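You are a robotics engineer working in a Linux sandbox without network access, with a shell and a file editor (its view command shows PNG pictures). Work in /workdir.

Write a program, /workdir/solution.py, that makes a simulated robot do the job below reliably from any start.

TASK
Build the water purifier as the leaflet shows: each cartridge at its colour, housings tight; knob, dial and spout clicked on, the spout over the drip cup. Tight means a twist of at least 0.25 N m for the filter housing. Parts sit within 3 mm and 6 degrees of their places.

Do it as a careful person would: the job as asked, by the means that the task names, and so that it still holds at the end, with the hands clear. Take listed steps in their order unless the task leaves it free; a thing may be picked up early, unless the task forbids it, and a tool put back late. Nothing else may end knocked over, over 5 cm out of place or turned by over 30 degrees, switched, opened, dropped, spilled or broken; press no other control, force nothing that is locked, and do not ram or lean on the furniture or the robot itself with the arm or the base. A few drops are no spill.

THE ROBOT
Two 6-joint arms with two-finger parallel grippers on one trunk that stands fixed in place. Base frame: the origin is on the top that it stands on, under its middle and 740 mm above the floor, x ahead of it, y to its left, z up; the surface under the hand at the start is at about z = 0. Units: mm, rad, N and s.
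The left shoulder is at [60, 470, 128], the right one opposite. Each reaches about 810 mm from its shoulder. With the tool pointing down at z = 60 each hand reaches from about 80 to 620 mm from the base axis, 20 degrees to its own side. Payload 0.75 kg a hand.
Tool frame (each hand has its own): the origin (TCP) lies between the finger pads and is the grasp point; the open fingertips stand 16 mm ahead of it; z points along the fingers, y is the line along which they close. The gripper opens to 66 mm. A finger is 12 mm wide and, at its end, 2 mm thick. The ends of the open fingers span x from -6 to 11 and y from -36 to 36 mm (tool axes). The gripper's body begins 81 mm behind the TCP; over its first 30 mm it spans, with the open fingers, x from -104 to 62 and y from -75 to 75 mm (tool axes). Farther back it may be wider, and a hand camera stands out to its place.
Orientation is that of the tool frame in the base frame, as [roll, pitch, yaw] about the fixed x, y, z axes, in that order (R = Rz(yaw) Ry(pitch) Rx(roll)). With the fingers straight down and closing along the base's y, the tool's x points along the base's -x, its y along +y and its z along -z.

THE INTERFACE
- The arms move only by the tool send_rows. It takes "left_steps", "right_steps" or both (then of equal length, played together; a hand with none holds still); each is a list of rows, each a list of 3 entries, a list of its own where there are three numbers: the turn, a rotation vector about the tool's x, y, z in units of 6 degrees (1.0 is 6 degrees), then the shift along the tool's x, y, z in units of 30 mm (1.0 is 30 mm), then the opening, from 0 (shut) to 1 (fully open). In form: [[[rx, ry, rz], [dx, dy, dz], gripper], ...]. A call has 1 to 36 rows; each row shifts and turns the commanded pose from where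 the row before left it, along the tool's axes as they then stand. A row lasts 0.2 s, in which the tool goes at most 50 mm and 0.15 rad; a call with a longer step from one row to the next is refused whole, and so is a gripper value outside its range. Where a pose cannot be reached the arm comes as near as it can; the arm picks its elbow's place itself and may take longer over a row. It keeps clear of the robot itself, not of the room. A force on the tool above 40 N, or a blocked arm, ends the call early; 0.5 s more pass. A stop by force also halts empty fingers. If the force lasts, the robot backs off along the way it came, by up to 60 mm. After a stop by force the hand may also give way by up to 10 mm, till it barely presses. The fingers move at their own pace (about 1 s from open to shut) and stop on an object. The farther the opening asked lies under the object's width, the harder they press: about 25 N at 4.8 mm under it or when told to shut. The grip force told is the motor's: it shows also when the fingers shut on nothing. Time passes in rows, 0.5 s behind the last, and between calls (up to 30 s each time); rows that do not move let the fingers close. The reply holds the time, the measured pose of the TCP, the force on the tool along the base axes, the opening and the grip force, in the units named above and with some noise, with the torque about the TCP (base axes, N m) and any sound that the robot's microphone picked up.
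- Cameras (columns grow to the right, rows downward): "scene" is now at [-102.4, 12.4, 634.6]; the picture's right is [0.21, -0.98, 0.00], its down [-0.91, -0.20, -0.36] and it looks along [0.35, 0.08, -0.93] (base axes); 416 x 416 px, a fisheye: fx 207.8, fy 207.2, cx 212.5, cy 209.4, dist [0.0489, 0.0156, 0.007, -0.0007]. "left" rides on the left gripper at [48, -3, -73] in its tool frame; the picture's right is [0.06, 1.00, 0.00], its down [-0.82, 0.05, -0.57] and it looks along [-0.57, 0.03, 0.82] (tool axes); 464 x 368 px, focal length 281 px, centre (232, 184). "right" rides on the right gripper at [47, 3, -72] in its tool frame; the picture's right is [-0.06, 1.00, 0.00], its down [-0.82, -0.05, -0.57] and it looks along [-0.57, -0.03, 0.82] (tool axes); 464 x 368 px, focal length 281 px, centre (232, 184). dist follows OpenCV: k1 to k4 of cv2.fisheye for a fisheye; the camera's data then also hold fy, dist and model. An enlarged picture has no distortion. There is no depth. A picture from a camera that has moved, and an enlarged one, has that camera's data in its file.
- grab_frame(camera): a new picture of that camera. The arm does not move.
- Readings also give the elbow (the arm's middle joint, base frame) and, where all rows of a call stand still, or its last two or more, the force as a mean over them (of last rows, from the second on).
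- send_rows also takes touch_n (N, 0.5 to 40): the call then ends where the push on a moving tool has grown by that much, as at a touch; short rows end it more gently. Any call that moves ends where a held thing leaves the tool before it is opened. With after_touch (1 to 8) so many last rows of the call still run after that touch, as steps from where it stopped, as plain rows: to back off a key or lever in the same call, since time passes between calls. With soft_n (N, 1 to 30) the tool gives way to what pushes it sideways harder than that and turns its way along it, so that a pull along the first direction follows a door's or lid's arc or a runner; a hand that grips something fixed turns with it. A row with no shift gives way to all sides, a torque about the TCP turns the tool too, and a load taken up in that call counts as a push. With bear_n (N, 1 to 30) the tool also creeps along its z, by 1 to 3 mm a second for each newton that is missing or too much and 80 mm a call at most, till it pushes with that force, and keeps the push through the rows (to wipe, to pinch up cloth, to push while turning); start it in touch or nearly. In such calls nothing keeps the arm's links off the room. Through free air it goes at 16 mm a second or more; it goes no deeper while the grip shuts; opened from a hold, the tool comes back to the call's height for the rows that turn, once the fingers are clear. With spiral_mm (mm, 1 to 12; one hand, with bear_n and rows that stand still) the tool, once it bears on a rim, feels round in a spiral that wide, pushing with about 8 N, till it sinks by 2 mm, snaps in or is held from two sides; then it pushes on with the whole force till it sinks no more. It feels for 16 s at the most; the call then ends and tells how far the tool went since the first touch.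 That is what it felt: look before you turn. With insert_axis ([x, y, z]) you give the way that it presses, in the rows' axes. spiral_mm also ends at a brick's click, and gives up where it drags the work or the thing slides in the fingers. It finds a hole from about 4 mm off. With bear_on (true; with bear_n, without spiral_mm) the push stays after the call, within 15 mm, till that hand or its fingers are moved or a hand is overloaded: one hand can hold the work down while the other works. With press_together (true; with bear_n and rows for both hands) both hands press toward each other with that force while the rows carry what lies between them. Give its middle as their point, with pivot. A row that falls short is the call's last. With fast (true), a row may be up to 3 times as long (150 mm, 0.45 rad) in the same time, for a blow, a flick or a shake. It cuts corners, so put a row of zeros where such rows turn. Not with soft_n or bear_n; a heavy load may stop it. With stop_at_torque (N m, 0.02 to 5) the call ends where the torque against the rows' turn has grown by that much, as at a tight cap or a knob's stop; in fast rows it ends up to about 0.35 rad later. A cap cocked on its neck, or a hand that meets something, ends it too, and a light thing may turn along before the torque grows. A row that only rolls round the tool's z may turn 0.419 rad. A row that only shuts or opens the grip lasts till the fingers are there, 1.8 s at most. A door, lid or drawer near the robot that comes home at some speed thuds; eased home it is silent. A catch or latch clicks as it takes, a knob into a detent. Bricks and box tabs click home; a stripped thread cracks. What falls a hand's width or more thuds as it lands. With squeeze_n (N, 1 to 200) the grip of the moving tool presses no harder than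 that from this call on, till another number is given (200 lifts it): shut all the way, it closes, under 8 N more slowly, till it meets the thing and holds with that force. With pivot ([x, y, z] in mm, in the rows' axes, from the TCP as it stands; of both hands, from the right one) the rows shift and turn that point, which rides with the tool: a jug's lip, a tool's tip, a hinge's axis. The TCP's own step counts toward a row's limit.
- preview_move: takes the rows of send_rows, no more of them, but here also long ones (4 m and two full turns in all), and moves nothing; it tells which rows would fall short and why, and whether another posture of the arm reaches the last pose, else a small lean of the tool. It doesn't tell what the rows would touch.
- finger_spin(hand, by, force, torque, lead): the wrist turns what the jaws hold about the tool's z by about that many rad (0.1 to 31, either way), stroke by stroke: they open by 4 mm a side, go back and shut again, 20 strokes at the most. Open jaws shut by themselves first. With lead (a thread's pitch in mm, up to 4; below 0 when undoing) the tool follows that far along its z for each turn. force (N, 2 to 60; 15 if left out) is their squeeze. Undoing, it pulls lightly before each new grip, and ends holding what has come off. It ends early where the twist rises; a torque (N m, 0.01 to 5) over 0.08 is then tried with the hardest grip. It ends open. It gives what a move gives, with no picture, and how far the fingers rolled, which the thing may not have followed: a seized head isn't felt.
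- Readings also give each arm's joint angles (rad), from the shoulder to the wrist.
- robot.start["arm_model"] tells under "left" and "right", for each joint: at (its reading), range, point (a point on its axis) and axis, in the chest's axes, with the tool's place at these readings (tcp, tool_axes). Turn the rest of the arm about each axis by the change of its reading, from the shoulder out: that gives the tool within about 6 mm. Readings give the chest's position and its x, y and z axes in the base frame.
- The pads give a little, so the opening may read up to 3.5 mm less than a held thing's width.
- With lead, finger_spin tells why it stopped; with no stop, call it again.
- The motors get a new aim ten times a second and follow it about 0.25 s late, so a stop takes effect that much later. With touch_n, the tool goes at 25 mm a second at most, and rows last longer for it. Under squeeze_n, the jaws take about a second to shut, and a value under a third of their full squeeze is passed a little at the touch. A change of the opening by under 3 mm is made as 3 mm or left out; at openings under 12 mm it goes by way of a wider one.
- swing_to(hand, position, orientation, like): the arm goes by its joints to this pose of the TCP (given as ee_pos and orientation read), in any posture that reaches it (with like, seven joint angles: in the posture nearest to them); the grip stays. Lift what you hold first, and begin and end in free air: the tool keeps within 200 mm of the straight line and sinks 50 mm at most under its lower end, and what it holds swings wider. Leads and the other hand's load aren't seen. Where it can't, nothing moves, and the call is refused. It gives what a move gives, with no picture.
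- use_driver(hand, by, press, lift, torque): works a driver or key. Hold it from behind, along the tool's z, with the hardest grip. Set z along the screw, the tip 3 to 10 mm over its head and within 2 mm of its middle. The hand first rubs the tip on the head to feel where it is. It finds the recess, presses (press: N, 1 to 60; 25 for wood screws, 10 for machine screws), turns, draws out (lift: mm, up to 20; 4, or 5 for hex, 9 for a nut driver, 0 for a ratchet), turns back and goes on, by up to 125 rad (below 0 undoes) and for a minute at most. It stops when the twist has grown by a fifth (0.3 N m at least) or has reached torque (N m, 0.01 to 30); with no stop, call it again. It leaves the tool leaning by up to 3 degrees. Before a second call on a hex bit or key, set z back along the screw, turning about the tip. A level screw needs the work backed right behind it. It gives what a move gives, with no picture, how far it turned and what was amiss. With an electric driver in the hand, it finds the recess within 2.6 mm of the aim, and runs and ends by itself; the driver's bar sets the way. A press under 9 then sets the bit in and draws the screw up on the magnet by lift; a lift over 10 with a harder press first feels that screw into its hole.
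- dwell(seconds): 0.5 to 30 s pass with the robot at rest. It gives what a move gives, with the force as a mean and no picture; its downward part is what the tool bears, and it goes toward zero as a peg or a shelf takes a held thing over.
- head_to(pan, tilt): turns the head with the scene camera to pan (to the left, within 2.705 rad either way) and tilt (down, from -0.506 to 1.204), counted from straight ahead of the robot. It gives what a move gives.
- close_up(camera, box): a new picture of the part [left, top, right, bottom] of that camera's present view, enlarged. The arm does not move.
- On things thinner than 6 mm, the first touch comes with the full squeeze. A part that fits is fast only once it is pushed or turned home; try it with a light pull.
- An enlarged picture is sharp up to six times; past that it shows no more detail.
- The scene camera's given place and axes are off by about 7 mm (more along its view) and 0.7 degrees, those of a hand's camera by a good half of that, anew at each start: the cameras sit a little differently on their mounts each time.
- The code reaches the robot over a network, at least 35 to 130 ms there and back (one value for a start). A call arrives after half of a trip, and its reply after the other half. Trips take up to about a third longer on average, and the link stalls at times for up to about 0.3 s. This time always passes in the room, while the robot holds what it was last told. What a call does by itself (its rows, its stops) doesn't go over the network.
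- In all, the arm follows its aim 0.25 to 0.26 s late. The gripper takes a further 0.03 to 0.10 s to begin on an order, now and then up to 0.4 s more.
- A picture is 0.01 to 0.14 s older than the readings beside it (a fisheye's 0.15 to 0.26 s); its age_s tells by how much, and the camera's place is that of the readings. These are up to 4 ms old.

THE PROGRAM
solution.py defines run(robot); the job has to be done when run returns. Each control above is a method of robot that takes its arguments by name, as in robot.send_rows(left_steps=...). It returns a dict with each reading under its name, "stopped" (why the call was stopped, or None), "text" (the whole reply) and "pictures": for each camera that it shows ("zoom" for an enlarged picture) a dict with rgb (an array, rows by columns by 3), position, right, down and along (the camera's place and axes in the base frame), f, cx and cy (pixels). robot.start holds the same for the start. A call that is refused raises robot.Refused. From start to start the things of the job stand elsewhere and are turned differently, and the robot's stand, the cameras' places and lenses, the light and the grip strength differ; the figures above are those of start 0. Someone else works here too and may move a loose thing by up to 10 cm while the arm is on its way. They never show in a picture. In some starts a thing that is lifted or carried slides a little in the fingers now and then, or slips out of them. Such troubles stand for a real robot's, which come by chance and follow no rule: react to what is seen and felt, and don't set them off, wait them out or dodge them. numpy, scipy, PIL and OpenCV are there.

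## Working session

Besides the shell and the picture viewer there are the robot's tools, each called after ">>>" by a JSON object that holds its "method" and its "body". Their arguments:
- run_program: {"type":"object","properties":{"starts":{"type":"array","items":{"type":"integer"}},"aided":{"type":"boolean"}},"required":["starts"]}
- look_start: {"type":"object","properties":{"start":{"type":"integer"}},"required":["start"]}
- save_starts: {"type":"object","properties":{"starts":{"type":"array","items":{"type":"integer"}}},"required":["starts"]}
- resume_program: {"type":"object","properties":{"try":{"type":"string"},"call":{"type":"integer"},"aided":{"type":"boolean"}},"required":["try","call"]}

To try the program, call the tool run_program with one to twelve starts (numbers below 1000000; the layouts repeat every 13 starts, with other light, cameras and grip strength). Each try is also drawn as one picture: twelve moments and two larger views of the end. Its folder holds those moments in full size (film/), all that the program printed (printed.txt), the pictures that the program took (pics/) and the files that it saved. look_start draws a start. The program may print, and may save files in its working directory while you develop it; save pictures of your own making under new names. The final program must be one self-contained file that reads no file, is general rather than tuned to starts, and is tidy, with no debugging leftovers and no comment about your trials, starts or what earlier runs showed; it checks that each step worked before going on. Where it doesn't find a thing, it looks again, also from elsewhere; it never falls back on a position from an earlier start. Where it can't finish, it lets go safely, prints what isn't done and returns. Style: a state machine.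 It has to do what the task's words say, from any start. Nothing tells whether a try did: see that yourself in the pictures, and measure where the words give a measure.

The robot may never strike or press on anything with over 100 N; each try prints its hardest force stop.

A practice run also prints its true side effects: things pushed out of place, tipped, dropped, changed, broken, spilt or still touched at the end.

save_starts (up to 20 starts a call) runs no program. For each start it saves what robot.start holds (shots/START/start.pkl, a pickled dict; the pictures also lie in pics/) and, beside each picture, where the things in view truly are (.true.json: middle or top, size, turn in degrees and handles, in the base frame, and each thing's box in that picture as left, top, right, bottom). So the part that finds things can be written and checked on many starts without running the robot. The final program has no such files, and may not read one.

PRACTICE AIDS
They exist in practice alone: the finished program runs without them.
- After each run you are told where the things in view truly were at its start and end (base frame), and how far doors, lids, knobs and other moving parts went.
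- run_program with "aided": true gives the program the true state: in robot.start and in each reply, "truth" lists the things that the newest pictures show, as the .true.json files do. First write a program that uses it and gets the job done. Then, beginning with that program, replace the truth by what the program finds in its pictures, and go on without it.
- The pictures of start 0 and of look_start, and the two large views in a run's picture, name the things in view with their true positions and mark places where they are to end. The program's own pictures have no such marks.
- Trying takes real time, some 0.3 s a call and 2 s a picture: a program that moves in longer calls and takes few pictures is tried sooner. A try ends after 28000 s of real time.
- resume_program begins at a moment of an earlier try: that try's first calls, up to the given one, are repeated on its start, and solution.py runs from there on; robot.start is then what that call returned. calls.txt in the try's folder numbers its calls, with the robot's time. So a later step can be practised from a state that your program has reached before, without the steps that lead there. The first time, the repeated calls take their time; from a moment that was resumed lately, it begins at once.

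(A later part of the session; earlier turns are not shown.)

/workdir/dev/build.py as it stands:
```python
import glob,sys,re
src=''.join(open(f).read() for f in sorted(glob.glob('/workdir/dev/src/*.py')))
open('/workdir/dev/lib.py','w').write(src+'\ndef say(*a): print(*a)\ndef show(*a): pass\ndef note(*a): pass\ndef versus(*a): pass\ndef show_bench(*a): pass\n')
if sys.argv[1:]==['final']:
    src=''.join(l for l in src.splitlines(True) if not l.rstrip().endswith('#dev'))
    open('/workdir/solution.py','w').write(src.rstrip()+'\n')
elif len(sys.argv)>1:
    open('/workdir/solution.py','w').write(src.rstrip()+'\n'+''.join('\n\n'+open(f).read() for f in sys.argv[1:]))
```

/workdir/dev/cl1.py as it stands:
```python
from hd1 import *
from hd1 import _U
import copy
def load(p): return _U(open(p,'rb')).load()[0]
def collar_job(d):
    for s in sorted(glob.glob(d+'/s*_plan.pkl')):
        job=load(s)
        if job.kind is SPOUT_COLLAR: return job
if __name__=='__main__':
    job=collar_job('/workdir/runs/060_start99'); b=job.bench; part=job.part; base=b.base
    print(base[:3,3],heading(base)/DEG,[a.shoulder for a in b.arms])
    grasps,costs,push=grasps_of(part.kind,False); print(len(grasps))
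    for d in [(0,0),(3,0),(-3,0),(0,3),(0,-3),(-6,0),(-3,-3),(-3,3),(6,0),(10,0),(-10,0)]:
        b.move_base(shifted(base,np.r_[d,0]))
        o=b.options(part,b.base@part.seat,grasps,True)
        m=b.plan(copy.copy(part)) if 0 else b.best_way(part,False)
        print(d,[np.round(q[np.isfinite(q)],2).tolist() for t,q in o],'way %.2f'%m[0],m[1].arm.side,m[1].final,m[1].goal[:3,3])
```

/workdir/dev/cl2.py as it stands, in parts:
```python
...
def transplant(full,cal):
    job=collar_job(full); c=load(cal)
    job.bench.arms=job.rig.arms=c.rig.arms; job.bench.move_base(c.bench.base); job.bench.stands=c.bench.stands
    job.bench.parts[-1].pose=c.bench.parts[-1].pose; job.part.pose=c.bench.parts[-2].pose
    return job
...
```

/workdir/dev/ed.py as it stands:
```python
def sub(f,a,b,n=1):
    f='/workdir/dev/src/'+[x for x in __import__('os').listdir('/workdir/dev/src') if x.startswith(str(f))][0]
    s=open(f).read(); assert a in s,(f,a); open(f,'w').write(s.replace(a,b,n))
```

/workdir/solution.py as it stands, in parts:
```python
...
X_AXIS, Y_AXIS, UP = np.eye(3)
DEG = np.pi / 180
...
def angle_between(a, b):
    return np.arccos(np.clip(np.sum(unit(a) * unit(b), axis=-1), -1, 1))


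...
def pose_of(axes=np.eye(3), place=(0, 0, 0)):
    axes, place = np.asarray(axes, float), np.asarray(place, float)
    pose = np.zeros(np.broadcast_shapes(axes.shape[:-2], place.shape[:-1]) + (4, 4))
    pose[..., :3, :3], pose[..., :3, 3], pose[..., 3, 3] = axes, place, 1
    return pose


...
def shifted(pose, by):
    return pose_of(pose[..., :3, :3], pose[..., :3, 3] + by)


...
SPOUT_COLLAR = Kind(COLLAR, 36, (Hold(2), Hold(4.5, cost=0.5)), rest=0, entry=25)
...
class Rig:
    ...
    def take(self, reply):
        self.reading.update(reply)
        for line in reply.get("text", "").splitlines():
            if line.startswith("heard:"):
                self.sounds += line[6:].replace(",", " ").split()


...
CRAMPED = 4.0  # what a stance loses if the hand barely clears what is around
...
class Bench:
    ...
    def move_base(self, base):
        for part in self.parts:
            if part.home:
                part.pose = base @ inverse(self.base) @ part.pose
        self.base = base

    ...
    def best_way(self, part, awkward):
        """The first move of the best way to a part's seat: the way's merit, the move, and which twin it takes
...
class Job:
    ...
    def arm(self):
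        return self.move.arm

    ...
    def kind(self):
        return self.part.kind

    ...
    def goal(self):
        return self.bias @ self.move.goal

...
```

```bash
cd /workdir/dev; ls; ls src; sed -n 1,80p cl6.py
```

```text
RES
RESUME
a1.py
a2.py
a3.py
a4.py
a5.py
a6.py
a7.py
armfit.py
ba.py
ba2.py
build.py
c1.py
c2.py
c3.py
c4.py
c5.py
c6.py
c7.py
c8.py
c9.py
cal2.py
cal3.py
cl1.py
cl2.py
cl3.py
cl4.py
cl5.py
cl6.py
cl7.py
d1.py
d2.py
dbg.py
dr.py
e.py
e1.py
e2.py
e3.py
e4.py
e5.py
e6.py
e7.py
e8.py
e_path.py
ed.py
f1.py
f2.py
final_v14.py
final_v15.py
final_v16.py
fing.py
fing2.py
fing3.py
fs1.py
fs2.py
fs3.py
fs4.py
fs5.py
fs6.py
fs7.py
fs_pose.pkl
grip_view.py
h1.py
h2.py
h3.py
h4.py
h5.py
h6.py
hd1.py
hd2.py
hd3.py
hd4.py
hd5.py
hd6.py
hd7.py
k1.py
k2.py
k3.py
ld.py
lg.sh
lib.py
m1.py
mont.py
off.py
ortho.py
p1.py
p2.py
p3.py
p4.py
p5.py
play.py
q1.py
q2.py
q3.py
q4.py
q5.py
r1.py
r2.py
r3.py
r4.py
r5.py
r6.py
r7.py
reach.py
refine.py
s1.py
sag.py
sc.py
sp1.py
src
src_v1
src_v10
src_v11
src_v12
src_v13
src_v14
src_v15
src_v16
src_v2
src_v3
src_v4
src_v5
src_v6
src_v7
src_v7b
src_v8
t1.py
t2.py
t3.py
t4.py
t_c.py
t_cal.py
t_look.py
t_res.py
t_sp.py
t_spy.py
undef.py
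v1.py
v2.py
wv.py
x.py
x_base.py
y.py
10_geometry.py
20_shapes.py
30_vision.py
40_arm.py
50_planning.py
55_bench.py
60_survey.py
65_scan.py
80_job.py
from cl2 import *
job=transplant('/workdir/runs/060_start99','/workdir/runs/071_start112/s0047_choose.pkl'); b=job.bench; part=job.part
b.arms=b.arms[1:]
for dz,tilt in((0,0),(-1,0),(-3,0),(0,.02),(0,-.02)):
  for n in range(4 if tilt else 1):
    part.stopovers=n
    part.pose=pose_of(turn(0,tilt)@turn(1,tilt),(290,-402,dz)); w,m=b.best_way(part,False)[:2]
    print(dz,tilt,n,'%.2f %.2f'%(w,m.merit),m.final,angle_between(m.take[:3,2],-UP)/DEG,m.goal[:3,3])
```

```bash
cd /workdir/dev; grep -n -i "collar" src/*.py | head -40; cat cl2.py; cat t_sp.py
```

```text
src/20_shapes.py:110:SPIGOT = Lathe([(0, 10.3, -1), (6, 10.3, -1), (6, 23.5, -1), (0, 23.5, -1)], pitch=0.8)  # what the collar leaves bare
src/20_shapes.py:111:STUB_IN_COLLAR = Lathe([(0, 0, 0), (18, 0, 0), (18, 8, 0.5), (16, 10, 0.5), (9.2, 10, 0.7), (6, 10.3, 0.3),
src/20_shapes.py:271:COLLAR = Lathe([(9.5, 0, 0), (18, 0, 0), (18, 8, 0.5), (16, 10, 0.5), (9.5, 10, 1)], pitch=1.7, within=(13.5, 8, 10),
src/20_shapes.py:320:SPOUT_COLLAR = Kind(COLLAR, 36, (Hold(2), Hold(4.5, cost=0.5)), rest=0, entry=25)
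src/20_shapes.py:382:              ("spout collar", SPOUT_COLLAR, CHROME, BASE.stub), ("spout", SWAN_NECK, CHROME, BASE.stub)]
src/80_job.py:406:            seat = seek_shape(views, STUB_IN_COLLAR, shifted(stub, around), [0.002] * 3 + [3, 3, 0.5], blockers,
src/80_job.py:415:            say('socket', 'stub %.2f/%.2f vis %.2f' % (seat.found, seat.outline, seat.visible), before, step_between(seat.pose, spigot.pose)[3:] @ axes, 'spout %.2f/%.2f vis %.2f' % (fit.found, fit.outline, fit.visible), step_between(held, fit.pose)[:3] @ axes / DEG, step_between(held, fit.pose)[3:] @ axes); show('socket', views[-1], [(SPOUT, fit.pose), (STUB_IN_COLLAR, stub)])  #dev
from cl1 import *
def transplant(full,cal):
    job=collar_job(full); c=load(cal)
    job.bench.arms=job.rig.arms=c.rig.arms; job.bench.move_base(c.bench.base); job.bench.stands=c.bench.stands
    job.bench.parts[-1].pose=c.bench.parts[-1].pose; job.part.pose=c.bench.parts[-2].pose
    return job
if __name__=='__main__':
    job=transplant('/workdir/runs/060_start99','/workdir/runs/071_start112/s0047_choose.pkl'); b=job.bench; part=job.part
    print(b.base[:3,3],heading(b.base)/DEG,[(a.shoulder,a.offsets) for a in b.arms])
    grasps,costs,push=grasps_of(part.kind,False)
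    lean=np.array([angle_between(g[:3,2],-UP)/DEG*np.sign(g[0,2]) for g in grasps]).round(); print(lean)
    for t,q in b.options(part,b.base@part.seat,grasps,True): print('put',[(l,round(x,2)) for l,x in zip(lean.tolist(),q.tolist()) if x>-99])
    for i in range(5):
        for t,q in b.options(part,part.pose,grasps): print('  take',[(l,round(x,2)) for l,x in zip(lean.tolist(),q.tolist()) if x>-99 and abs(l)>30])
        m=b.best_way(part,False); print('way %.2f'%m[0],m[1].arm.side,'%.2f'%m[1].merit,m[1].final,m[1].goal[:3,3],angle_between(m[1].take[:3,2],-UP)/DEG)
        if m[1].final: break
        part.pose=m[1].goal
import glob
plain_run=run
def run(robot):
    k=int(os.getcwd().split('start')[-1])
    if robot.start['t']>0:
        SPY[0]=Spy(robot); job=_U(open('/workdir/runs/071_start113/s0055_choose.pkl','rb')).load()[0]; SPY[0].n=752; job.rig.take(robot.start)
        b=job.bench
        for p in b.parts[:-1]: p.pose=b.base@p.seat; p.home=p.done=True
        for a in job.rig.arms: a.aim=a.read_joints; a.aim_known=False; a.jaw=min(a.opening/66,1)
        b.parts[-1].lose(b.parts[-1].pose); job.last_survey=None
        return drive(job,'choose')
    SPY[0]=Spy(robot); job=Job(SPY[0])
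    if k>=9000:
        globals()["MOST_TRIES"]=20
        rnd=np.random.default_rng(k); plain_bring=Job.bring; plain_send=Arm.send; dropped=set(); armed=[False]
        def bring(self):
            armed[0]=self.part.name not in dropped and self.kind is SWAN_NECK; dropped.add(self.part.name)
            try: return plain_bring(self)
            finally: armed[0]=False
        def send(self,rows,**kw):
            if not armed[0] or len(rows)<8: return plain_send(self,rows,**kw)
            armed[0]=False; n=rnd.integers(1,max(2,len(rows)//3)); jaw=min((self.opening+5)/66,1)
            plain_send(self,rows[:n]+[[a,b,jaw] for a,b,_ in rows[n:n+3]]); plain_send(self,[[[0,0,0],[0,0,0],0.]]); say('FORCED DROP at',self.pose[:3,3]); self.rest()
            return 'the held thing left the tool'
        Job.bring,Arm.send=bring,send
    drive(job,'orient',lambda job,name:name=='choose')
    for p in job.bench.parts[:13]:
        p.done=True
        if p.kind in(BOWL,DRIP_CUP): job.bench.fixtures.insert(0,cylinder(27,0,144 if p.kind is BOWL else 51,(job.bench.base@p.seat)[:2,3]))
    drive(job,'choose')
```

```bash
cd /workdir/dev; cat src/50_planning.py
```

```text
# ---------------------------------------------------------------- planning

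BACK_OFF = 60.0  # along the fingers, before a grasp and after a release
HOVER = 10.0  # under a part that waits over its place
LIFT = 25.0  # off the table
HOOK_TILTS = 13 * DEG, 7 * DEG  # of a ring, as it is dipped over its head and as it is let go
CRAMPED = 4.0  # what a stance loses if the hand barely clears what is around
FOLDED = 140.0  # nearer than this to its shoulder's axis, a hand may meet its own arm


def clearance(points, solids, limit=26.0):
    """The least distance of each set of points (..., n, 3) from the solids, up to the limit."""
    flat = points.reshape(-1, 3)
    least = np.full(len(flat), float(limit))
    x, y, z = np.ascontiguousarray(flat.T, np.float32)
    for solid in solids:
        reach = np.abs(solid.pose[:3, :3]) @ np.r_[solid.half[:1], solid.half[-2:]] + limit
        low, high = np.float32([solid.pose[:3, 3] - reach, solid.pose[:3, 3] + reach])
        near = np.flatnonzero((z < high[2]) & (x > low[0]) & (x < high[0]) & (y > low[1]) & (y < high[1]))
        if len(near):
            least[near] = np.minimum(least[near], solid.distance(flat[near]))
    return least.reshape(points.shape[:-1]).min(-1)


def surface_points(shape, around=10):
    """Points over the outside of a shape's cylinders."""
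    points = []
    for solid in shape.solids:
        radius, half = solid.half
        rings = grid(np.arange(around) * 2 * np.pi / around, np.linspace(-half, half, 2 + int(half / 10)))
        points.append(carry(solid.pose, np.c_[radius * np.cos(rings[:, 0]), radius * np.sin(rings[:, 0]), rings[:, 1]]))
    return np.concatenate(points)


def spread_over(poses, points):
    return points @ np.swapaxes(poses[..., :3, :3], -1, -2) + poses[..., None, :3, 3]


def arm_clearance(arm, q, points, solids, limit=26.0):
    """Room of the hand's points and of the arm's links from the solids and the table."""
    elbow, wrist, tool = arm.links(q)
    hand = spread_over(tool, points)
    links = elbow[..., None, :] + np.linspace(0, 1, 8)[:, None] * (wrist - elbow)[..., None, :]
    return np.min([clearance(hand, solids, limit), hand[..., 2].min(-1), clearance(links, solids, limit + 38) - 38], 0)


def plan_path(arm, goal, points, solids, margin=35.0):
    """Corners of a way through joint space that keeps a margin, except near its own ends."""
    start = arm.joints
    ends = np.array([start, goal])
    end_room = arm_clearance(arm, ends, points, solids, margin + 5)
    end_points = spread_over(arm.forward(ends), points[::12])
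    random = np.random.default_rng(0)

    def is_free(a, b):
        q = np.linspace(a, b, 3 + int(np.abs(b - a) @ (45, 45, 30, 16, 16, 9)))
        spots = spread_over(arm.forward(q), points[::12])
        gone = np.linalg.norm(spots[:, None] - end_points, axis=-1).max(-1)
        needed = np.minimum(margin, (end_room - 3 + 0.25 * np.maximum(gone - 20, 0)).min(1))
        return np.all(arm_clearance(arm, q, points, solids, margin + 5) >= needed)

    def raised(q, up, back):
        pose = arm.forward(q)
        inward = unit((arm.shoulder - pose[:3, 3]) * (1, 1, 0))
        lifted, room = arm.solve(shifted(pose, up * UP + back * inward))
        return lifted if room > 0 and np.abs(lifted - q).max() < 1.2 else q - np.array([0, up / 520, 0, 0, 0, 0])

    if is_free(start, goal):
        return [start, goal]
    lifts = [(0, 0), (50, 0), (100, 0), (100, 50), (160, 0), (170, 70), (240, 50), (300, 100)]
    exits = [[(up, q) for up, back in lifts for q in [raised(end, up, back)] if not up or is_free(end, q)]
             for end in ends]
    for _, a, b in sorted(((i + j, a, b) for i, a in exits[0] for j, b in exits[1]), key=lambda way: way[0]):
        if is_free(a, b):
            return [start, a, b, goal]
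    trees = [[[end, q] for _, q in found] for end, found in zip(ends, exits)]
    for attempt in range(500):
        grown, other = trees[attempt % 2], trees[1 - attempt % 2]
        branch = grown[random.integers(len(grown))]
        q = branch[-1] + random.normal((0, -0.1, 0, 0, 0, 0), (0.15, 0.15, 0.2, 0.2, 0.25, 0.4))
        if arm.solve(arm.forward(q))[1] < 0 or q[4] < 0.2 or not is_free(branch[-1], q):
            continue
        grown.append(branch + [q])
        for far in sorted(other, key=lambda way: way[-1][1])[:2]:
            if is_free(q, far[-1]):
                way = grown[-1] + far[::-1]
                return way[::-1] if attempt % 2 else way
    if margin > 12:
        return plan_path(arm, goal, points, solids, margin / 2)
    raise Trouble("no free way for the arm")


def spread_for(kind, letting_go=False):
    """The opening with which the fingers come to a part or leave it."""
    return min(kind.width + (10 if kind.wall or letting_go else 20), FULL_OPENING)


def pinches(kind, hold):
    """Tool poses in a part's own frame for one way to take it, and their leans."""
    slim = hold.past == 0
    leans = np.array([0, 8, 16, 24, 31, 37, 43, 48] + ([] if slim else [56, 65, 75, 85, 95])) * DEG
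    bearings, leans, aside, rolls = grid(np.arange(hold.sides) * 2 * np.pi / hold.sides, np.r_[leans, -leans[1:]],
                                         np.unique([-kind.wall, kind.wall]), span(0.41 * bool(hold.out), 0.2)).T
    axes = turn(0, rolls) @ tool_axes(bearings, leans)
    pads = PINCH - hold.past * UP + slim * 2.75 * np.sign(leans)[:, None] * X_AXIS + aside[:, None] * Y_AXIS
    heights = hold.height + slim * 2.5 * np.abs(np.sin(leans))
    return pose_of(axes, heights[:, None] * UP + hold.out * X_AXIS - (axes @ pads[..., None])[..., 0]), np.abs(leans)


def flipped(shape):
    """The step that turns a round shape end over end where it stands."""
    return pose_of(turn(0, np.pi), UP * shape.height)


@cache
def grasps_of(kind, awkward=False):
    """The tool poses in a part's own frame that keep the hand clear of the part, what each costs, and what more
    it costs to push with it. Where it lies awkwardly, a round part may also be taken across or by its other end."""
    found, solids = [], kind.shape.solids
    for hold in kind.holds:
        grasps, leans = pinches(kind, hold)
        fits = clearance(spread_over(grasps, hand_points(kind.width)[FINGER_POINTS:]), solids) > 8
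        if kind is SWAN_NECK:
            for distance in np.arange(0, BACK_OFF, 8):
                fits &= clearance(spread_over(backed(grasps, distance), hand_points(spread_for(kind))), solids) > 6
            flat = np.abs(grasps[:, 0, 1]) < 0.01
            for opening in (kind.width, kind.width + 12):
                fits &= flat | (clearance(spread_over(grasps, hand_points(opening)), solids[2:]) > 8)
        costs = hold.cost + (3.0 if kind.wall else 0.6) * leans[fits]
        found.append((grasps[fits], costs, np.full(len(costs), hold.out / 50)))
    if awkward and kind.shape.round and not kind.wall:
        grasps, leans = pinches(kind, Hold(kind.shape.height / 2, 4))
        across = grasps[leans > 50 * DEG]
        grasps = np.concatenate([across, flipped(kind.shape) @ np.concatenate([across, found[-1][0]])])
        grasps = grasps[clearance(spread_over(grasps, hand_points(kind.width)), solids) > -0.7]
        found.append((grasps, np.ones(len(grasps)), np.ones(len(grasps))))
    return [np.concatenate(column) for column in zip(*found)]


def backed(tool, distance=BACK_OFF):
    return shifted(tool, -distance * tool[..., :3, 2])


def stance_quality(arm, tools, rise, opening, solids, shut=None):
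    """How well the arm can stand at tool poses, come to them along the fingers, shut them so far
    and rise from them: at most 2, and minus infinity if it cannot."""
    if len(tools) > 400:
        return np.concatenate([stance_quality(arm, some, rise, opening, solids, shut)
                               for some in np.array_split(tools, len(tools) // 300 + 1)])
    ways = np.stack([tools, backed(tools), shifted(tools, rise * UP), backed(tools, BACK_OFF / 2),
                     shifted(tools, rise / 2 * UP)], 1)
    q, room = arm.solve(ways)
    room = room.min(1)
    able = (room > 0) & (np.ptp(q, axis=1).max(1) < 1.0)
    if shut is not None:
        able &= clearance(spread_over(tools, hand_points(shut)[:TIP_POINTS]), solids) > 0
    quality = np.full(len(tools), -np.inf)
    if able.any():
        points = hand_points(opening)
        tips = spread_over(shifted(tools[able], 6 * UP), points[:TIP_POINTS])
        tips = np.minimum(clearance(tips, solids), tips[..., 2].min(-1))
        rest = arm_clearance(arm, q[able], points[TIP_POINTS:], solids).min(1)
        twist = np.abs(q[able, 0, 3]) * 0.15 + np.abs(q[able, 0, 5]) * 0.05 + np.abs(tools[able, 2, 1])
        least = np.minimum(tips + 1, rest)
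        cramped = np.select([least > 5, least > -1], [0, CRAMPED + 0.3 * (5 - least)], np.inf)
        folded = np.linalg.norm((spread_over(ways[able, :3], points[FINGER_POINTS:]) - arm.shoulder)[..., :2], axis=-1)
        cramped += np.clip((FOLDED - folded.min((1, 2))) / 10, 0, 3)
        quality[able] = np.minimum(room[able] / 0.3, 1) ** 0.5 + np.minimum(rest / 25, 1) - twist - cramped
    return quality


def hooked(grasps, tilt):
    """Grasps of a ring, turned about its held wall so that its free side dips."""
    wall = (grasps @ np.r_[PINCH, 1])[..., :3] * (1, 1, 0)
    axes = rotation(np.cross(unit(wall), UP) * tilt)
    return pose_of(axes, wall - (axes @ wall[..., None])[..., 0]) @ grasps
```

```bash
cd /workdir/dev; ls ../runs | tail -25; grep -n -i "collar" ../runs/074_start125/printed.txt | head -40; ls ../runs/074_start125 | head -30
```

```text
071_start112
071_start113
072_start112
072_start8068
072_start9001
072_start9002
072_start9003
072_start9004
072_start9005
072_start9006
072_start9007
072_start9008
072_start9009
072_start9010
073_start113
074_start121
074_start122
074_start123
074_start124
074_start125
074_start126
074_start127
074_start128
074_start129
074_start130
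2:setback: the spout collar is not in the fingers
3:setback: the spout collar is not where it was
4:setback: no hand can bring the spout collar to its place
5:setback: no hand can bring the spout collar to its place
6:setback: no hand can bring the spout collar to its place
7:setback: no hand can bring the spout collar to its place
8:setback: no hand can bring the spout collar to its place
9:setback: no hand can bring the spout collar to its place
10:setback: no hand can bring the spout collar to its place
11:setback: no hand can bring the spout collar to its place
12:setback: no hand can bring the spout collar to its place
13:not done: spout collar, spout
calls.txt
film
film.png
pics
printed.txt
solution.py
```

```bash
cd /workdir/dev; grep -n "def best_way" src/55_bench.py; sed -n '/def options/,$p' src/55_bench.py | head -170
```

```text
169:    def best_way(self, part, awkward):
    def options(self, part, pose, grasps, letting_go=False):
        return [self.stances(arm, part, pose, grasps, letting_go) for arm in self.arms]

    def best_move(self, takes, puts, costs):
        moves = []
        for arm, (take, a), (put, b) in zip(self.arms, takes, puts):
            merit = np.minimum(a, b) + 0.2 * np.maximum(a, b) - costs
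            i = merit.argmax()
            moves.append(Move(arm, take[i], put[i], merit[i]))
        return max(moves, key=lambda move: move.merit)

    def free_spots(self, part, radius, count):
        """Places on the table with room for so wide a thing."""
        spots = grid(np.arange(190, 520, 20.0), np.arange(-460, 461, 20.0), [0])
        room = clearance(spots[:, None] + np.outer((5, 60), UP), self.solids(part), 110) - radius
        chosen = []
        for i in np.argsort(np.abs(spots[:, 1]) / 8 - room):
            if room[i] > 22 and all(np.linalg.norm(spots[i] - other) > 75 for other in chosen):
                chosen.append(spots[i])
        return chosen[:count]

    def stops(self, part, awkward):
        """Where a part can wait for a change of hand or of grasp; on its side, too, if things are awkward.
        The spout cannot stand, but it can swivel loosely on its stub."""
        shape = part.kind.shape
        if shape is SPOUT:
            stops = [self.base @ part.seat @ pose_of(turn(2, angle * DEG), 3 * UP) for angle in range(-45, 226, 15)]
        else:
            stops = [pose_of(place=spot) for spot in self.free_spots(part, shape.radius, 14)]
        if awkward and shape is not RING:
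            stops += [shifted(way, spot) for spot in self.free_spots(part, shape.size / 2, 8 if shape.round else 5)
                      for way in turned(lying(shape), 45 if shape.round else 60)]
        return stops

    def best_way(self, part, awkward):
        """The first move of the best way to a part's seat: the way's merit, the move, and which twin it takes
        from what pose. A part goes straight there if a hand can do that well."""
        kind, seat = part.kind, self.base @ part.seat
        grasps, costs, push_costs = grasps_of(kind, awkward)
        sources = [(other, pose, self.options(other, pose, grasps))
                   for other in self.supply(part) for pose in alike(kind.shape, other.pose)]
        puts = [[(tools, quality - push_costs)
                 for tools, quality in self.options(part, shifted(seat, UP * kind.drop), grasps, True)]]
        goals, onward = [seat], np.array([np.inf])
        if max(self.best_move(takes, puts[0], costs).merit for _, _, takes in sources) < 0.8:
            goals += self.stops(part, awkward)
            puts += [self.options(part, stop, grasps) for stop in goals[1:]]
            merits = np.array([[self.best_move(a, b, costs).merit for b in puts] for a in puts[1:]])
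            onward = np.r_[np.inf, np.full(len(merits), -np.inf)]
            for _ in range(3 * bool(len(merits))):
                onward[1:] = (np.minimum(merits, onward) - DETOUR * (np.arange(len(goals)) > 0)).max(1)
        ways = []
        for (other, pose, takes), (i, there) in product(sources, enumerate(puts)):
            move = self.best_move(takes, there, costs)
            move.goal, move.final = goals[i], i == 0
            merit = min(move.merit, onward[i]) - DETOUR * 3 ** max(part.stopovers - 1, 0) * (i > 0)
            ways.append((merit + 0.01 * move.merit + 0.01 * min(onward[i], 3), move, other, pose))
        return max(ways, key=lambda way: way[0])

    def plan(self, part):
        """The next carrying of a part, or None if there is no way."""
        way = self.best_way(part, False)
        upright = way[3][2, 2] > 0.9  # then it is better cramped than laid on its side, where it may roll away
        if way[0] == -np.inf or way[0] < -1 and not upright:
            way = max(way, self.best_way(part, True), key=lambda way: way[0])
        merit, move, other, pose = way
        if merit == -np.inf:
            return None
        part.swap(other)
        part.pose = pose
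        return move

    def adapt(self, move, part, grip):
        """Fits the end of a move to how the part sits in the fingers. Returns whether that can be done."""
        pose = shifted(move.goal, UP * part.kind.drop * move.final)
        (put,), (move.merit,) = self.stances(move.arm, part, pose, inverse(grip)[None], letting_go=True)
        if move.merit > -np.inf:
            move.put = put
        return move.merit > -CRAMPED / 2 or angle_between(move.put[:3, :3] @ grip[:3, 2], pose[:3, 2]) < 5 * DEG

    def plan_rest(self, part, arm, grip):
        """A way to set down a part that a hand holds, upright if it can."""
        moves = [Move(arm, arm.pose, arm.pose, 0.0, stop) for stop in self.stops(part, True)]
        moves = [move for move in moves if self.adapt(move, part, grip) and move.merit > -np.inf]
        if not moves:
            raise Trouble(f"there is no place to set the {part.name} down")
        return max(moves, key=lambda move: move.merit + 2.5 * move.goal[2, 2] - arm.stretch(move.put)
                   - np.linalg.norm(move.put[:3, 3] - arm.pose[:3, 3]) / 500)

    def plan_stroke(self, part):
        """The hand and the stroke that turn a housing farthest, as upright as they can."""
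        seat = self.base @ part.seat
        solids = self.solids(part)
        top = seat[:3, 3] + UP * (BOWL.drop + HOUSING.height)
        bearings = -np.arange(0, 4 * np.pi, SPIN_STEP)
        points = hand_points(LOOSE)
        ways = []
        for lean, depth in grid(np.array([0, 4, -4, 8, -8, 13, -13, 20, -20]) * DEG, (14, 26, 38, 50, 60)):
            tools = pose_of(tool_axes(bearings, lean), top - depth * UP)
            for arm in self.arms:
                q, room = arm.solve(tools)
                able = (room > 0) & (np.abs(q[:, 5] - arm.offsets[5]) < 2.9)
                if not able.any():
                    continue
                able &= arm_clearance(arm, arm.solve(shifted(tools, -BOWL.drop * UP))[0], points, solids) > 5
                able &= clearance(spread_over(tools, points[FINGER_POINTS:]),
                                  [cylinder(27, 0, top[2], top[:2])]) > 7
                joined = able[:-1] & able[1:] & (np.abs(np.diff(q, axis=0)).max(1) < 0.4)
                for first in np.flatnonzero(able[:len(tools) // 2]):
                    count = np.argmin(np.r_[joined[first:first + 36], False])
                    merit = np.log(count + 0.01) - 5 * abs(lean) - depth / 80 + min(room[first], 0.2)
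                    ways.append((merit, arm, tools[first:first + count + 1]))
        for _, arm, tools in sorted(ways, key=lambda way: -way[0]):
            stroke = len(tools) >= 5 and plan_door(arm, tools, top, solids)
            if stroke:
                return arm, stroke
        raise Trouble(f"no hand can turn the {part.name}")


def plan_door(arm, tools, top, solids):
    """A stroke with the best straight way between one of its poses and the air over the housing, or None."""
    sideways = np.cross(unit((top - arm.shoulder) * (1, 1, 0)), UP)
    leans, index = grid(np.arange(0, 33, 8) * DEG, np.arange(len(tools))).T
    inside = tools[index.astype(int)]
    axes = rotation(leans[:, None] * sideways) @ inside[:, :3, :3]
    outside = pose_of(axes, top + 14 * UP - axes @ PINCH)
    ways = np.array([nudged(a, np.linspace(0, 1, 7)[:, None] * step_between(a, b)) for a, b in zip(inside, outside)])
    q, room = arm.solve(ways)
    points = hand_points(FULL_OPENING)
    gap = np.minimum(clearance(spread_over(ways, points), [cylinder(26, 0, top[2] - 1, top[:2])]),
                     arm_clearance(arm, q, points, solids)).min(1)
    able = (room.min(1) > 0) & (gap > 4.5) & (np.ptp(q, axis=1).max(1) < 1.0)
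    best = np.argmax(np.where(able, np.minimum(room[:, -1], 0.25) * 8 + gap / 2 - leans - index / 100, -np.inf))
    return Stroke(tools, index[best] * SPIN_STEP, outside[best]) if able[best] else None
```

```bash
cd /workdir/dev; time timeout 100 python3 cl2.py
```

```text
[262.57  43.84   0.  ] -179.85607747559916 [(array([ 57.37, 468.9 , 128.13]), array([ 0.02,  0.  ,  0.  , -0.05, -0.01,  0.04])), (array([  62.22, -469.27,  126.59]), array([-0.01,  0.  , -0.01,  0.  ,  0.05,  0.  ]))]
[  0.   8.  16.  24.  31.  37.  43.  48.  -8. -16. -24. -31. -37. -43. -48.   0.   8.  16.  24.  31.  37.  43.  48.  -8. -16. -24. -31. -37. -43. -48.]
put [(37.0, -4.74), (43.0, -4.89), (48.0, 0.07), (-37.0, -4.21), (-43.0, -4.36), (-48.0, -4.83), (37.0, -4.74), (43.0, -4.89), (48.0, 0.13), (-37.0, -4.21), (-43.0, -4.35), (-48.0, -4.51)]
put [(43.0, -5.44), (48.0, -4.69), (-43.0, -4.99), (-48.0, 0.01), (43.0, -5.43), (48.0, -4.69), (-43.0, -4.99), (-48.0, 0.03)]
  take [(31.0, 1.51), (37.0, 1.42), (43.0, 1.34), (48.0, 1.27), (-31.0, 1.53), (-37.0, 1.46), (-43.0, 1.39), (-48.0, -3.53), (31.0, 1.6), (37.0, 1.52), (43.0, 1.44), (48.0, 1.37), (-31.0, 1.63), (-37.0, 1.55), (-43.0, 1.42), (-48.0, 1.11)]
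  take [(31.0, 0.78), (37.0, -4.33), (31.0, 0.82), (37.0, -3.48)]
way -0.15 left -0.18 True [135.66   8.53  26.  ] 48.0515780302891
real	0m3.827s
user	0m3.807s
sys	0m0.171s
```

```bash
cd /workdir/dev; cat > e.py <<'EOF'
from ed import sub
sub(50,"""        costs = hold.cost + (3.0 if kind.wall else 0.6) * leans[fits]
""","""        costs = hold.cost + (3.0 if kind.wall else 0.6) * leans[fits]
        if kind is SPOUT_COLLAR:  # steeply from under the camera, the pads have little of so low a wall
            costs += 2.0 * (grasps[fits, 2, 0] > np.sin(40 * DEG))
""")
EOF
cat cl1.py | head -30
cat > cl8.py <<'EOF'
from cl2 import *
import glob,sys
job=transplant('/workdir/runs/060_start99','/workdir/runs/071_start112/s0047_choose.pkl'); b=job.bench; part=job.part
for xy in [(248,-338),(290,-402),(400,-300),(330,-200),(450,-420)]:
    part.pose=pose_of(place=(*xy,0)); part.stopovers=0
    for i in range(4):
        w,m=b.best_way(part,False)[:2]
        print(xy,'way %.2f'%w,m.arm.side,'%.2f'%m.merit,m.final,m.goal[:3,3],'lean %.0f'%(angle_between(m.take[:3,2],-UP)/DEG),'camup' if m.take[2,0]>0 else 'camdown')
        if m.final: break
        part.pose=m.goal; part.stopovers+=1
EOF
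python3 build.py t_spy.py t_sp.py >/dev/null; echo BEFORE; timeout 60 python3 cl8.py
python3 e.py; python3 build.py t_spy.py t_sp.py >/dev/null; echo AFTER; timeout 60 python3 cl8.py
cp final_v16.py ../solution.py
```

```text
from hd1 import *
from hd1 import _U
import copy
def load(p): return _U(open(p,'rb')).load()[0]
def collar_job(d):
    for s in sorted(glob.glob(d+'/s*_plan.pkl')):
        job=load(s)
        if job.kind is SPOUT_COLLAR: return job
if __name__=='__main__':
    job=collar_job('/workdir/runs/060_start99'); b=job.bench; part=job.part; base=b.base
    print(base[:3,3],heading(base)/DEG,[a.shoulder for a in b.arms])
    grasps,costs,push=grasps_of(part.kind,False); print(len(grasps))
    for d in [(0,0),(3,0),(-3,0),(0,3),(0,-3),(-6,0),(-3,-3),(-3,3),(6,0),(10,0),(-10,0)]:
        b.move_base(shifted(base,np.r_[d,0]))
        o=b.options(part,b.base@part.seat,grasps,True)
        m=b.plan(copy.copy(part)) if 0 else b.best_way(part,False)
        print(d,[np.round(q[np.isfinite(q)],2).tolist() for t,q in o],'way %.2f'%m[0],m[1].arm.side,m[1].final,m[1].goal[:3,3])
BEFORE
(248, -338) way -0.58 right 0.39 False [190. 220.   0.] lean 37 camdown
(248, -338) way -0.15 left -0.18 True [135.66   8.53  26.  ] lean 48 camdown
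(290, -402) way -0.58 right 0.39 False [190. 220.   0.] lean 37 camdown
(290, -402) way -0.15 left -0.18 True [135.66   8.53  26.  ] lean 48 camdown
(400, -300) way -0.58 right 0.39 False [190. 220.   0.] lean 37 camdown
(400, -300) way -0.15 left -0.18 True [135.66   8.53  26.  ] lean 48 camdown
(330, -200) way -0.58 right 0.39 False [190. 220.   0.] lean 37 camdown
(330, -200) way -0.15 left -0.18 True [135.66   8.53  26.  ] lean 48 camdown
(450, -420) way -0.58 right 0.39 False [190. 220.   0.] lean 37 camdown
(450, -420) way -0.15 left -0.18 True [135.66   8.53  26.  ] lean 48 camdown
AFTER
(248, -338) way -0.58 right 0.39 False [190. 220.   0.] lean 37 camdown
(248, -338) way -0.15 left -0.18 True [135.66   8.53  26.  ] lean 48 camdown
(290, -402) way -0.58 right 0.39 False [190. 220.   0.] lean 37 camdown
(290, -402) way -0.15 left -0.18 True [135.66   8.53  26.  ] lean 48 camdown
(400, -300) way -0.58 right 0.39 False [190. 220.   0.] lean 37 camdown
(400, -300) way -0.15 left -0.18 True [135.66   8.53  26.  ] lean 48 camdown
(330, -200) way -0.58 right 0.39 False [190. 220.   0.] lean 37 camdown
(330, -200) way -0.15 left -0.18 True [135.66   8.53  26.  ] lean 48 camdown
(450, -420) way -0.58 right 0.39 False [190. 220.   0.] lean 37 camdown
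(450, -420) way -0.15 left -0.18 True [135.66   8.53  26.  ] lean 48 camdown
```

```bash
cd /workdir/runs; for d in 074_start* 070_start* 073_start*; do a=$(stat -c %Y $d/solution.py); f=$(ls -tr $d/pics | head -1); b=$(stat -c %Y $d/pics/$f); c=$(stat -c %Y $d/film.png); echo $d $(date -d @$a +%T) $(date -d @$b +%T) $(date -d @$c +%T) $(wc -l < $d/calls.txt) $(ls $d/pics | wc -l); done; nproc
```

```text
074_start121 06:33:56 00:00:00 00:00:00 857 632
074_start122 06:34:21 00:00:00 00:00:00 1016 732
074_start123 06:34:10 00:00:00 00:00:00 885 692
074_start124 06:33:55 00:00:00 00:00:00 1033 702
074_start125 06:33:56 00:00:00 00:00:00 885 798
074_start126 06:34:09 00:00:00 00:00:00 974 666
074_start127 06:34:08 00:00:00 00:00:00 1260 672
074_start128 06:34:20 00:00:00 00:00:00 879 692
074_start129 06:33:56 00:00:00 00:00:00 955 720
074_start130 06:34:10 00:00:00 00:00:00 1040 822
070_start111 04:56:15 00:00:00 00:00:00 896 648
070_start112 04:56:15 00:00:00 00:00:00 1329 1120
070_start113 04:56:15 00:00:00 00:00:00 997 852
070_start114 04:56:15 00:00:00 00:00:00 887 702
070_start115 04:56:39 00:00:00 00:00:00 918 654
070_start116 04:56:26 00:00:00 00:00:00 964 752
070_start117 04:56:27 00:00:00 00:00:00 1151 782
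070_start118 04:56:27 00:00:00 00:00:00 1150 924
070_start119 04:56:26 00:00:00 00:00:00 892 638
070_start120 04:56:38 00:00:00 00:00:00 810 592
073_start113 06:06:56 00:00:00 00:00:00 1009 232
2
```

```bash
cd /workdir/dev; cat > e.py <<'EOF'
from ed import sub
sub(50,"""        if kind is SPOUT_COLLAR:  # steeply from under the camera, the pads have little of so low a wall
            costs += 2.0 * (grasps[fits, 2, 0] > np.sin(40 * DEG))
""","""        if kind is SPOUT_COLLAR:  # so low a wall is better taken cramped than at a steep lean with the camera on top
            costs += (CRAMPED + 2) * (grasps[fits, 2, 0] > np.sin(40 * DEG))
""")
EOF
cat > cl8.py <<'EOF'
from cl2 import *
job=transplant('/workdir/runs/060_start99','/workdir/runs/071_start112/s0047_choose.pkl'); b=job.bench; part=job.part; base=b.base; home=part.pose
for d in [(0,0),(-4,0),(0,-5),(0,5),(-3,-3)]:
    b.move_base(shifted(base,np.r_[d,0])); part.pose=home; part.stopovers=0
    for i in range(4):
        w,m=b.best_way(part,False)[:2]
        print(d,'way %.2f'%w,m.arm.side,'%.2f'%m.merit,m.final,m.goal[:3,3],'lean %.0f'%(angle_between(m.take[:3,2],-UP)/DEG),'camup' if m.take[2,0]>0 else 'camdown')
        if m.final: break
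        part.pose=m.goal; part.stopovers+=1
EOF
python3 e.py; python3 build.py t_spy.py t_sp.py >/dev/null; timeout 40 python3 cl8.py
python3 build.py final; cp ../solution.py final_v17.py; diff final_v16.py final_v17.py; awk 'length>120' ../solution.py | wc -l; python3 -m py_compile ../solution.py
```

```text
(0, 0) way -0.15 left -0.18 True [135.66   8.53  26.  ] lean 48 camdown
(-4, 0) way -0.22 left -0.25 True [131.66   8.53  26.  ] lean 48 camdown
(0, -5) way -0.17 left -0.19 True [135.66   3.53  26.  ] lean 48 camdown
(0, 5) way -0.15 left -0.18 True [135.66  13.53  26.  ] lean 48 camdown
(-3, -3) way -0.21 left -0.24 True [132.66   5.53  26.  ] lean 48 camdown
1272a1273,1274
>         if kind is SPOUT_COLLAR:  # so low a wall is better taken cramped than at a steep lean with the camera on top
>             costs += (CRAMPED + 2) * (grasps[fits, 2, 0] > np.sin(40 * DEG))
0
```

>>> {"method": "run_program", "body": {"starts": [125,138], "aided": false}}

```text
start 125: the program ran to its end; ended at 2799 s after 1628 calls; force stops 0; side effects: none; picture: runs/075_start125/film.png
truly, at the start (base frame, mm): purifier base middle [265.0, 42.0, 28.0], turned -179.0 degrees; sealing ring middle [303.0, 270.0, 17.0], turned -61.0 degrees; sediment cartridge middle [181.0, -259.0, 48.0], turned -74.0 degrees; sealing ring middle [259.0, 348.0, 17.0], turned -61.0 degrees; carbon cartridge middle [310.0, -446.0, 48.0], turned 37.0 degrees; sealing ring middle [215.0, 427.0, 17.0], turned -61.0 degrees; membrane cartridge middle [257.0, -288.0, 48.0], turned -115.0 degrees; spout collar middle [217.0, 168.0, 5.0], turned -49.0 degrees; drip cup middle [215.0, -374.0, 11.0], turned 154.0 degrees; drip grille middle [396.0, 353.0, 5.0], turned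 -85.0 degrees; filter housing middle [383.0, -158.0, 29.0], turned -57.0 degrees; filter housing middle [429.0, -303.0, 29.0], turned 160.0 degrees; filter housing middle [444.0, -401.0, 57.0], turned -96.0 degrees; swan-neck spout middle [251.0, -159.0, 73.0], turned -117.0 degrees; flow knob middle [281.0, -84.0, 10.0], turned 46.0 degrees; month dial middle [127.0, -136.0, 7.0], turned 40.0 degrees
truly, at the end (base frame, mm): purifier base middle [265.0, 43.0, 28.0], turned -179.0 degrees; sediment cartridge middle [381.0, 10.0, 90.0], turned -142.0 degrees; carbon cartridge middle [297.0, 9.0, 90.0], turned 29.0 degrees; membrane cartridge middle [213.0, 9.0, 90.0], turned -169.0 degrees; spout collar middle [217.0, 168.0, 5.0], turned -49.0 degrees; drip cup middle [433.0, 219.0, 11.0], turned 147.0 degrees; drip grille middle [145.0, 74.0, 31.0], turned 65.0 degrees; filter housing middle [213.0, 9.0, 87.0], turned 72.0 degrees; filter housing middle [381.0, 10.0, 87.0], turned 90.0 degrees; filter housing middle [297.0, 9.0, 87.0], turned 174.0 degrees; swan-neck spout middle [251.0, -159.0, 73.0], turned -117.0 degrees; flow knob middle [216.0, 87.0, 39.0], turned -1.0 degrees; month dial middle [380.0, 88.0, 36.0], turned 139.0 degrees; ribbed board middle [259.0, 348.0, 7.0], turned -61.0 degrees; peg block middle [271.0, -169.0, 14.0], turned -117.0 degrees
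setback: the sealing ring 1 is not in the fingers
setback: the filter housing 3 does not take the thread
setback: the drip cup is not where it was
setback: the drip grille does not sit right
setback: the drip grille does not sit right
setback: no hand can bring the drip grille to its place
setback: no hand can bring the drip grille to its place
setback: the drip cup has come off its seat
setback: the drip cup is not where it was
setback: the drip cup is not where it was
setback: the drip cup is not in the fingers
setback: the drip cup is not where it was
setback: the drip cup is not where it was
setback: the drip cup does not go on
setback: the drip cup does not go on
setback: the drip cup does not go on
setback: the drip cup does not go on
setback: the drip cup does not go on
setback: the drip cup does not go on
setback: the drip cup does not go on
setback: the drip cup does not go on
not done: drip cup, drip grille, spout collar, spout

start 138: the program ran to its end; ended at 1691 s after 1057 calls; force stops 0; side effects: none; picture: runs/075_start138/film.png
truly, at the start (base frame, mm): purifier base middle [265.0, 42.0, 28.0], turned -179.0 degrees; sealing ring middle [303.0, 270.0, 17.0], turned -61.0 degrees; sediment cartridge middle [181.0, -259.0, 48.0], turned -74.0 degrees; sealing ring middle [259.0, 348.0, 17.0], turned -61.0 degrees; carbon cartridge middle [310.0, -446.0, 48.0], turned 37.0 degrees; sealing ring middle [215.0, 427.0, 17.0], turned -61.0 degrees; membrane cartridge middle [257.0, -288.0, 48.0], turned -115.0 degrees; spout collar middle [217.0, 168.0, 5.0], turned -49.0 degrees; drip cup middle [215.0, -374.0, 11.0], turned 154.0 degrees; drip grille middle [396.0, 353.0, 5.0], turned -85.0 degrees; filter housing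 middle [383.0, -158.0, 29.0], turned -57.0 degrees; filter housing middle [429.0, -303.0, 29.0], turned 160.0 degrees; filter housing middle [444.0, -401.0, 57.0], turned -96.0 degrees; swan-neck spout middle [251.0, -159.0, 73.0], turned -117.0 degrees; flow knob middle [281.0, -84.0, 10.0], turned 46.0 degrees; month dial middle [127.0, -136.0, 7.0], turned 40.0 degrees
truly, at the end (base frame, mm): purifier base middle [265.0, 43.0, 28.0], turned -179.0 degrees; sediment cartridge middle [380.0, 10.0, 90.0], turned -148.0 degrees; carbon cartridge middle [297.0, 10.0, 90.0], turned 62.0 degrees; sealing ring middle [213.0, 9.0, 29.0], turned -18.0 degrees; membrane cartridge middle [213.0, 9.0, 90.0], turned 179.0 degrees; spout collar middle [139.0, 8.0, 31.0], turned 14.0 degrees; drip cup middle [140.0, 79.0, 40.0], turned 12.0 degrees; drip grille middle [143.0, 78.0, 51.0], turned -43.0 degrees; filter housing middle [213.0, 8.0, 87.0], turned 101.0 degrees; filter housing middle [381.0, 10.0, 87.0], turned 74.0 degrees; filter housing middle [297.0, 9.0, 87.0], turned 154.0 degrees; swan-neck spout middle [135.0, 38.0, 99.0], turned -174.0 degrees; flow knob middle [216.0, 86.0, 39.0], turned -4.0 degrees; month dial middle [380.0, 88.0, 36.0], turned 134.0 degrees; ribbed board middle [259.0, 348.0, 7.0], turned -61.0 degrees; peg block middle [271.0, -169.0, 14.0], turned -117.0 degrees
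setback: the left arm was stopped: stopped in row 7 (left hand): the held thing left the tool; the commanded pose is now the measured one
setback: the left arm was stopped: stopped in row 11 (left hand): the held thing left the tool; the commanded pose is now the measured one
setback: the spout does not sit right
the purifier is built
```

```bash
cd /workdir; cmp solution.py dev/final_v17.py && echo v17; cat runs/075_start138/printed.txt | head; ls runs/075_start125/film
```

```text
v17
setback: the left arm was stopped: stopped in row 7 (left hand): the held thing left the tool; the commanded pose is now the measured one
setback: the left arm was stopped: stopped in row 11 (left hand): the held thing left the tool; the commanded pose is now the measured one
setback: the spout does not sit right
the purifier is built
00_0s.png
01_54s.png
02_146s.png
03_233s.png
04_371s.png
05_713s.png
06_885s.png
07_1219s.png
08_1512s.png
09_1872s.png
10_2554s.png
11_2799s.png
```

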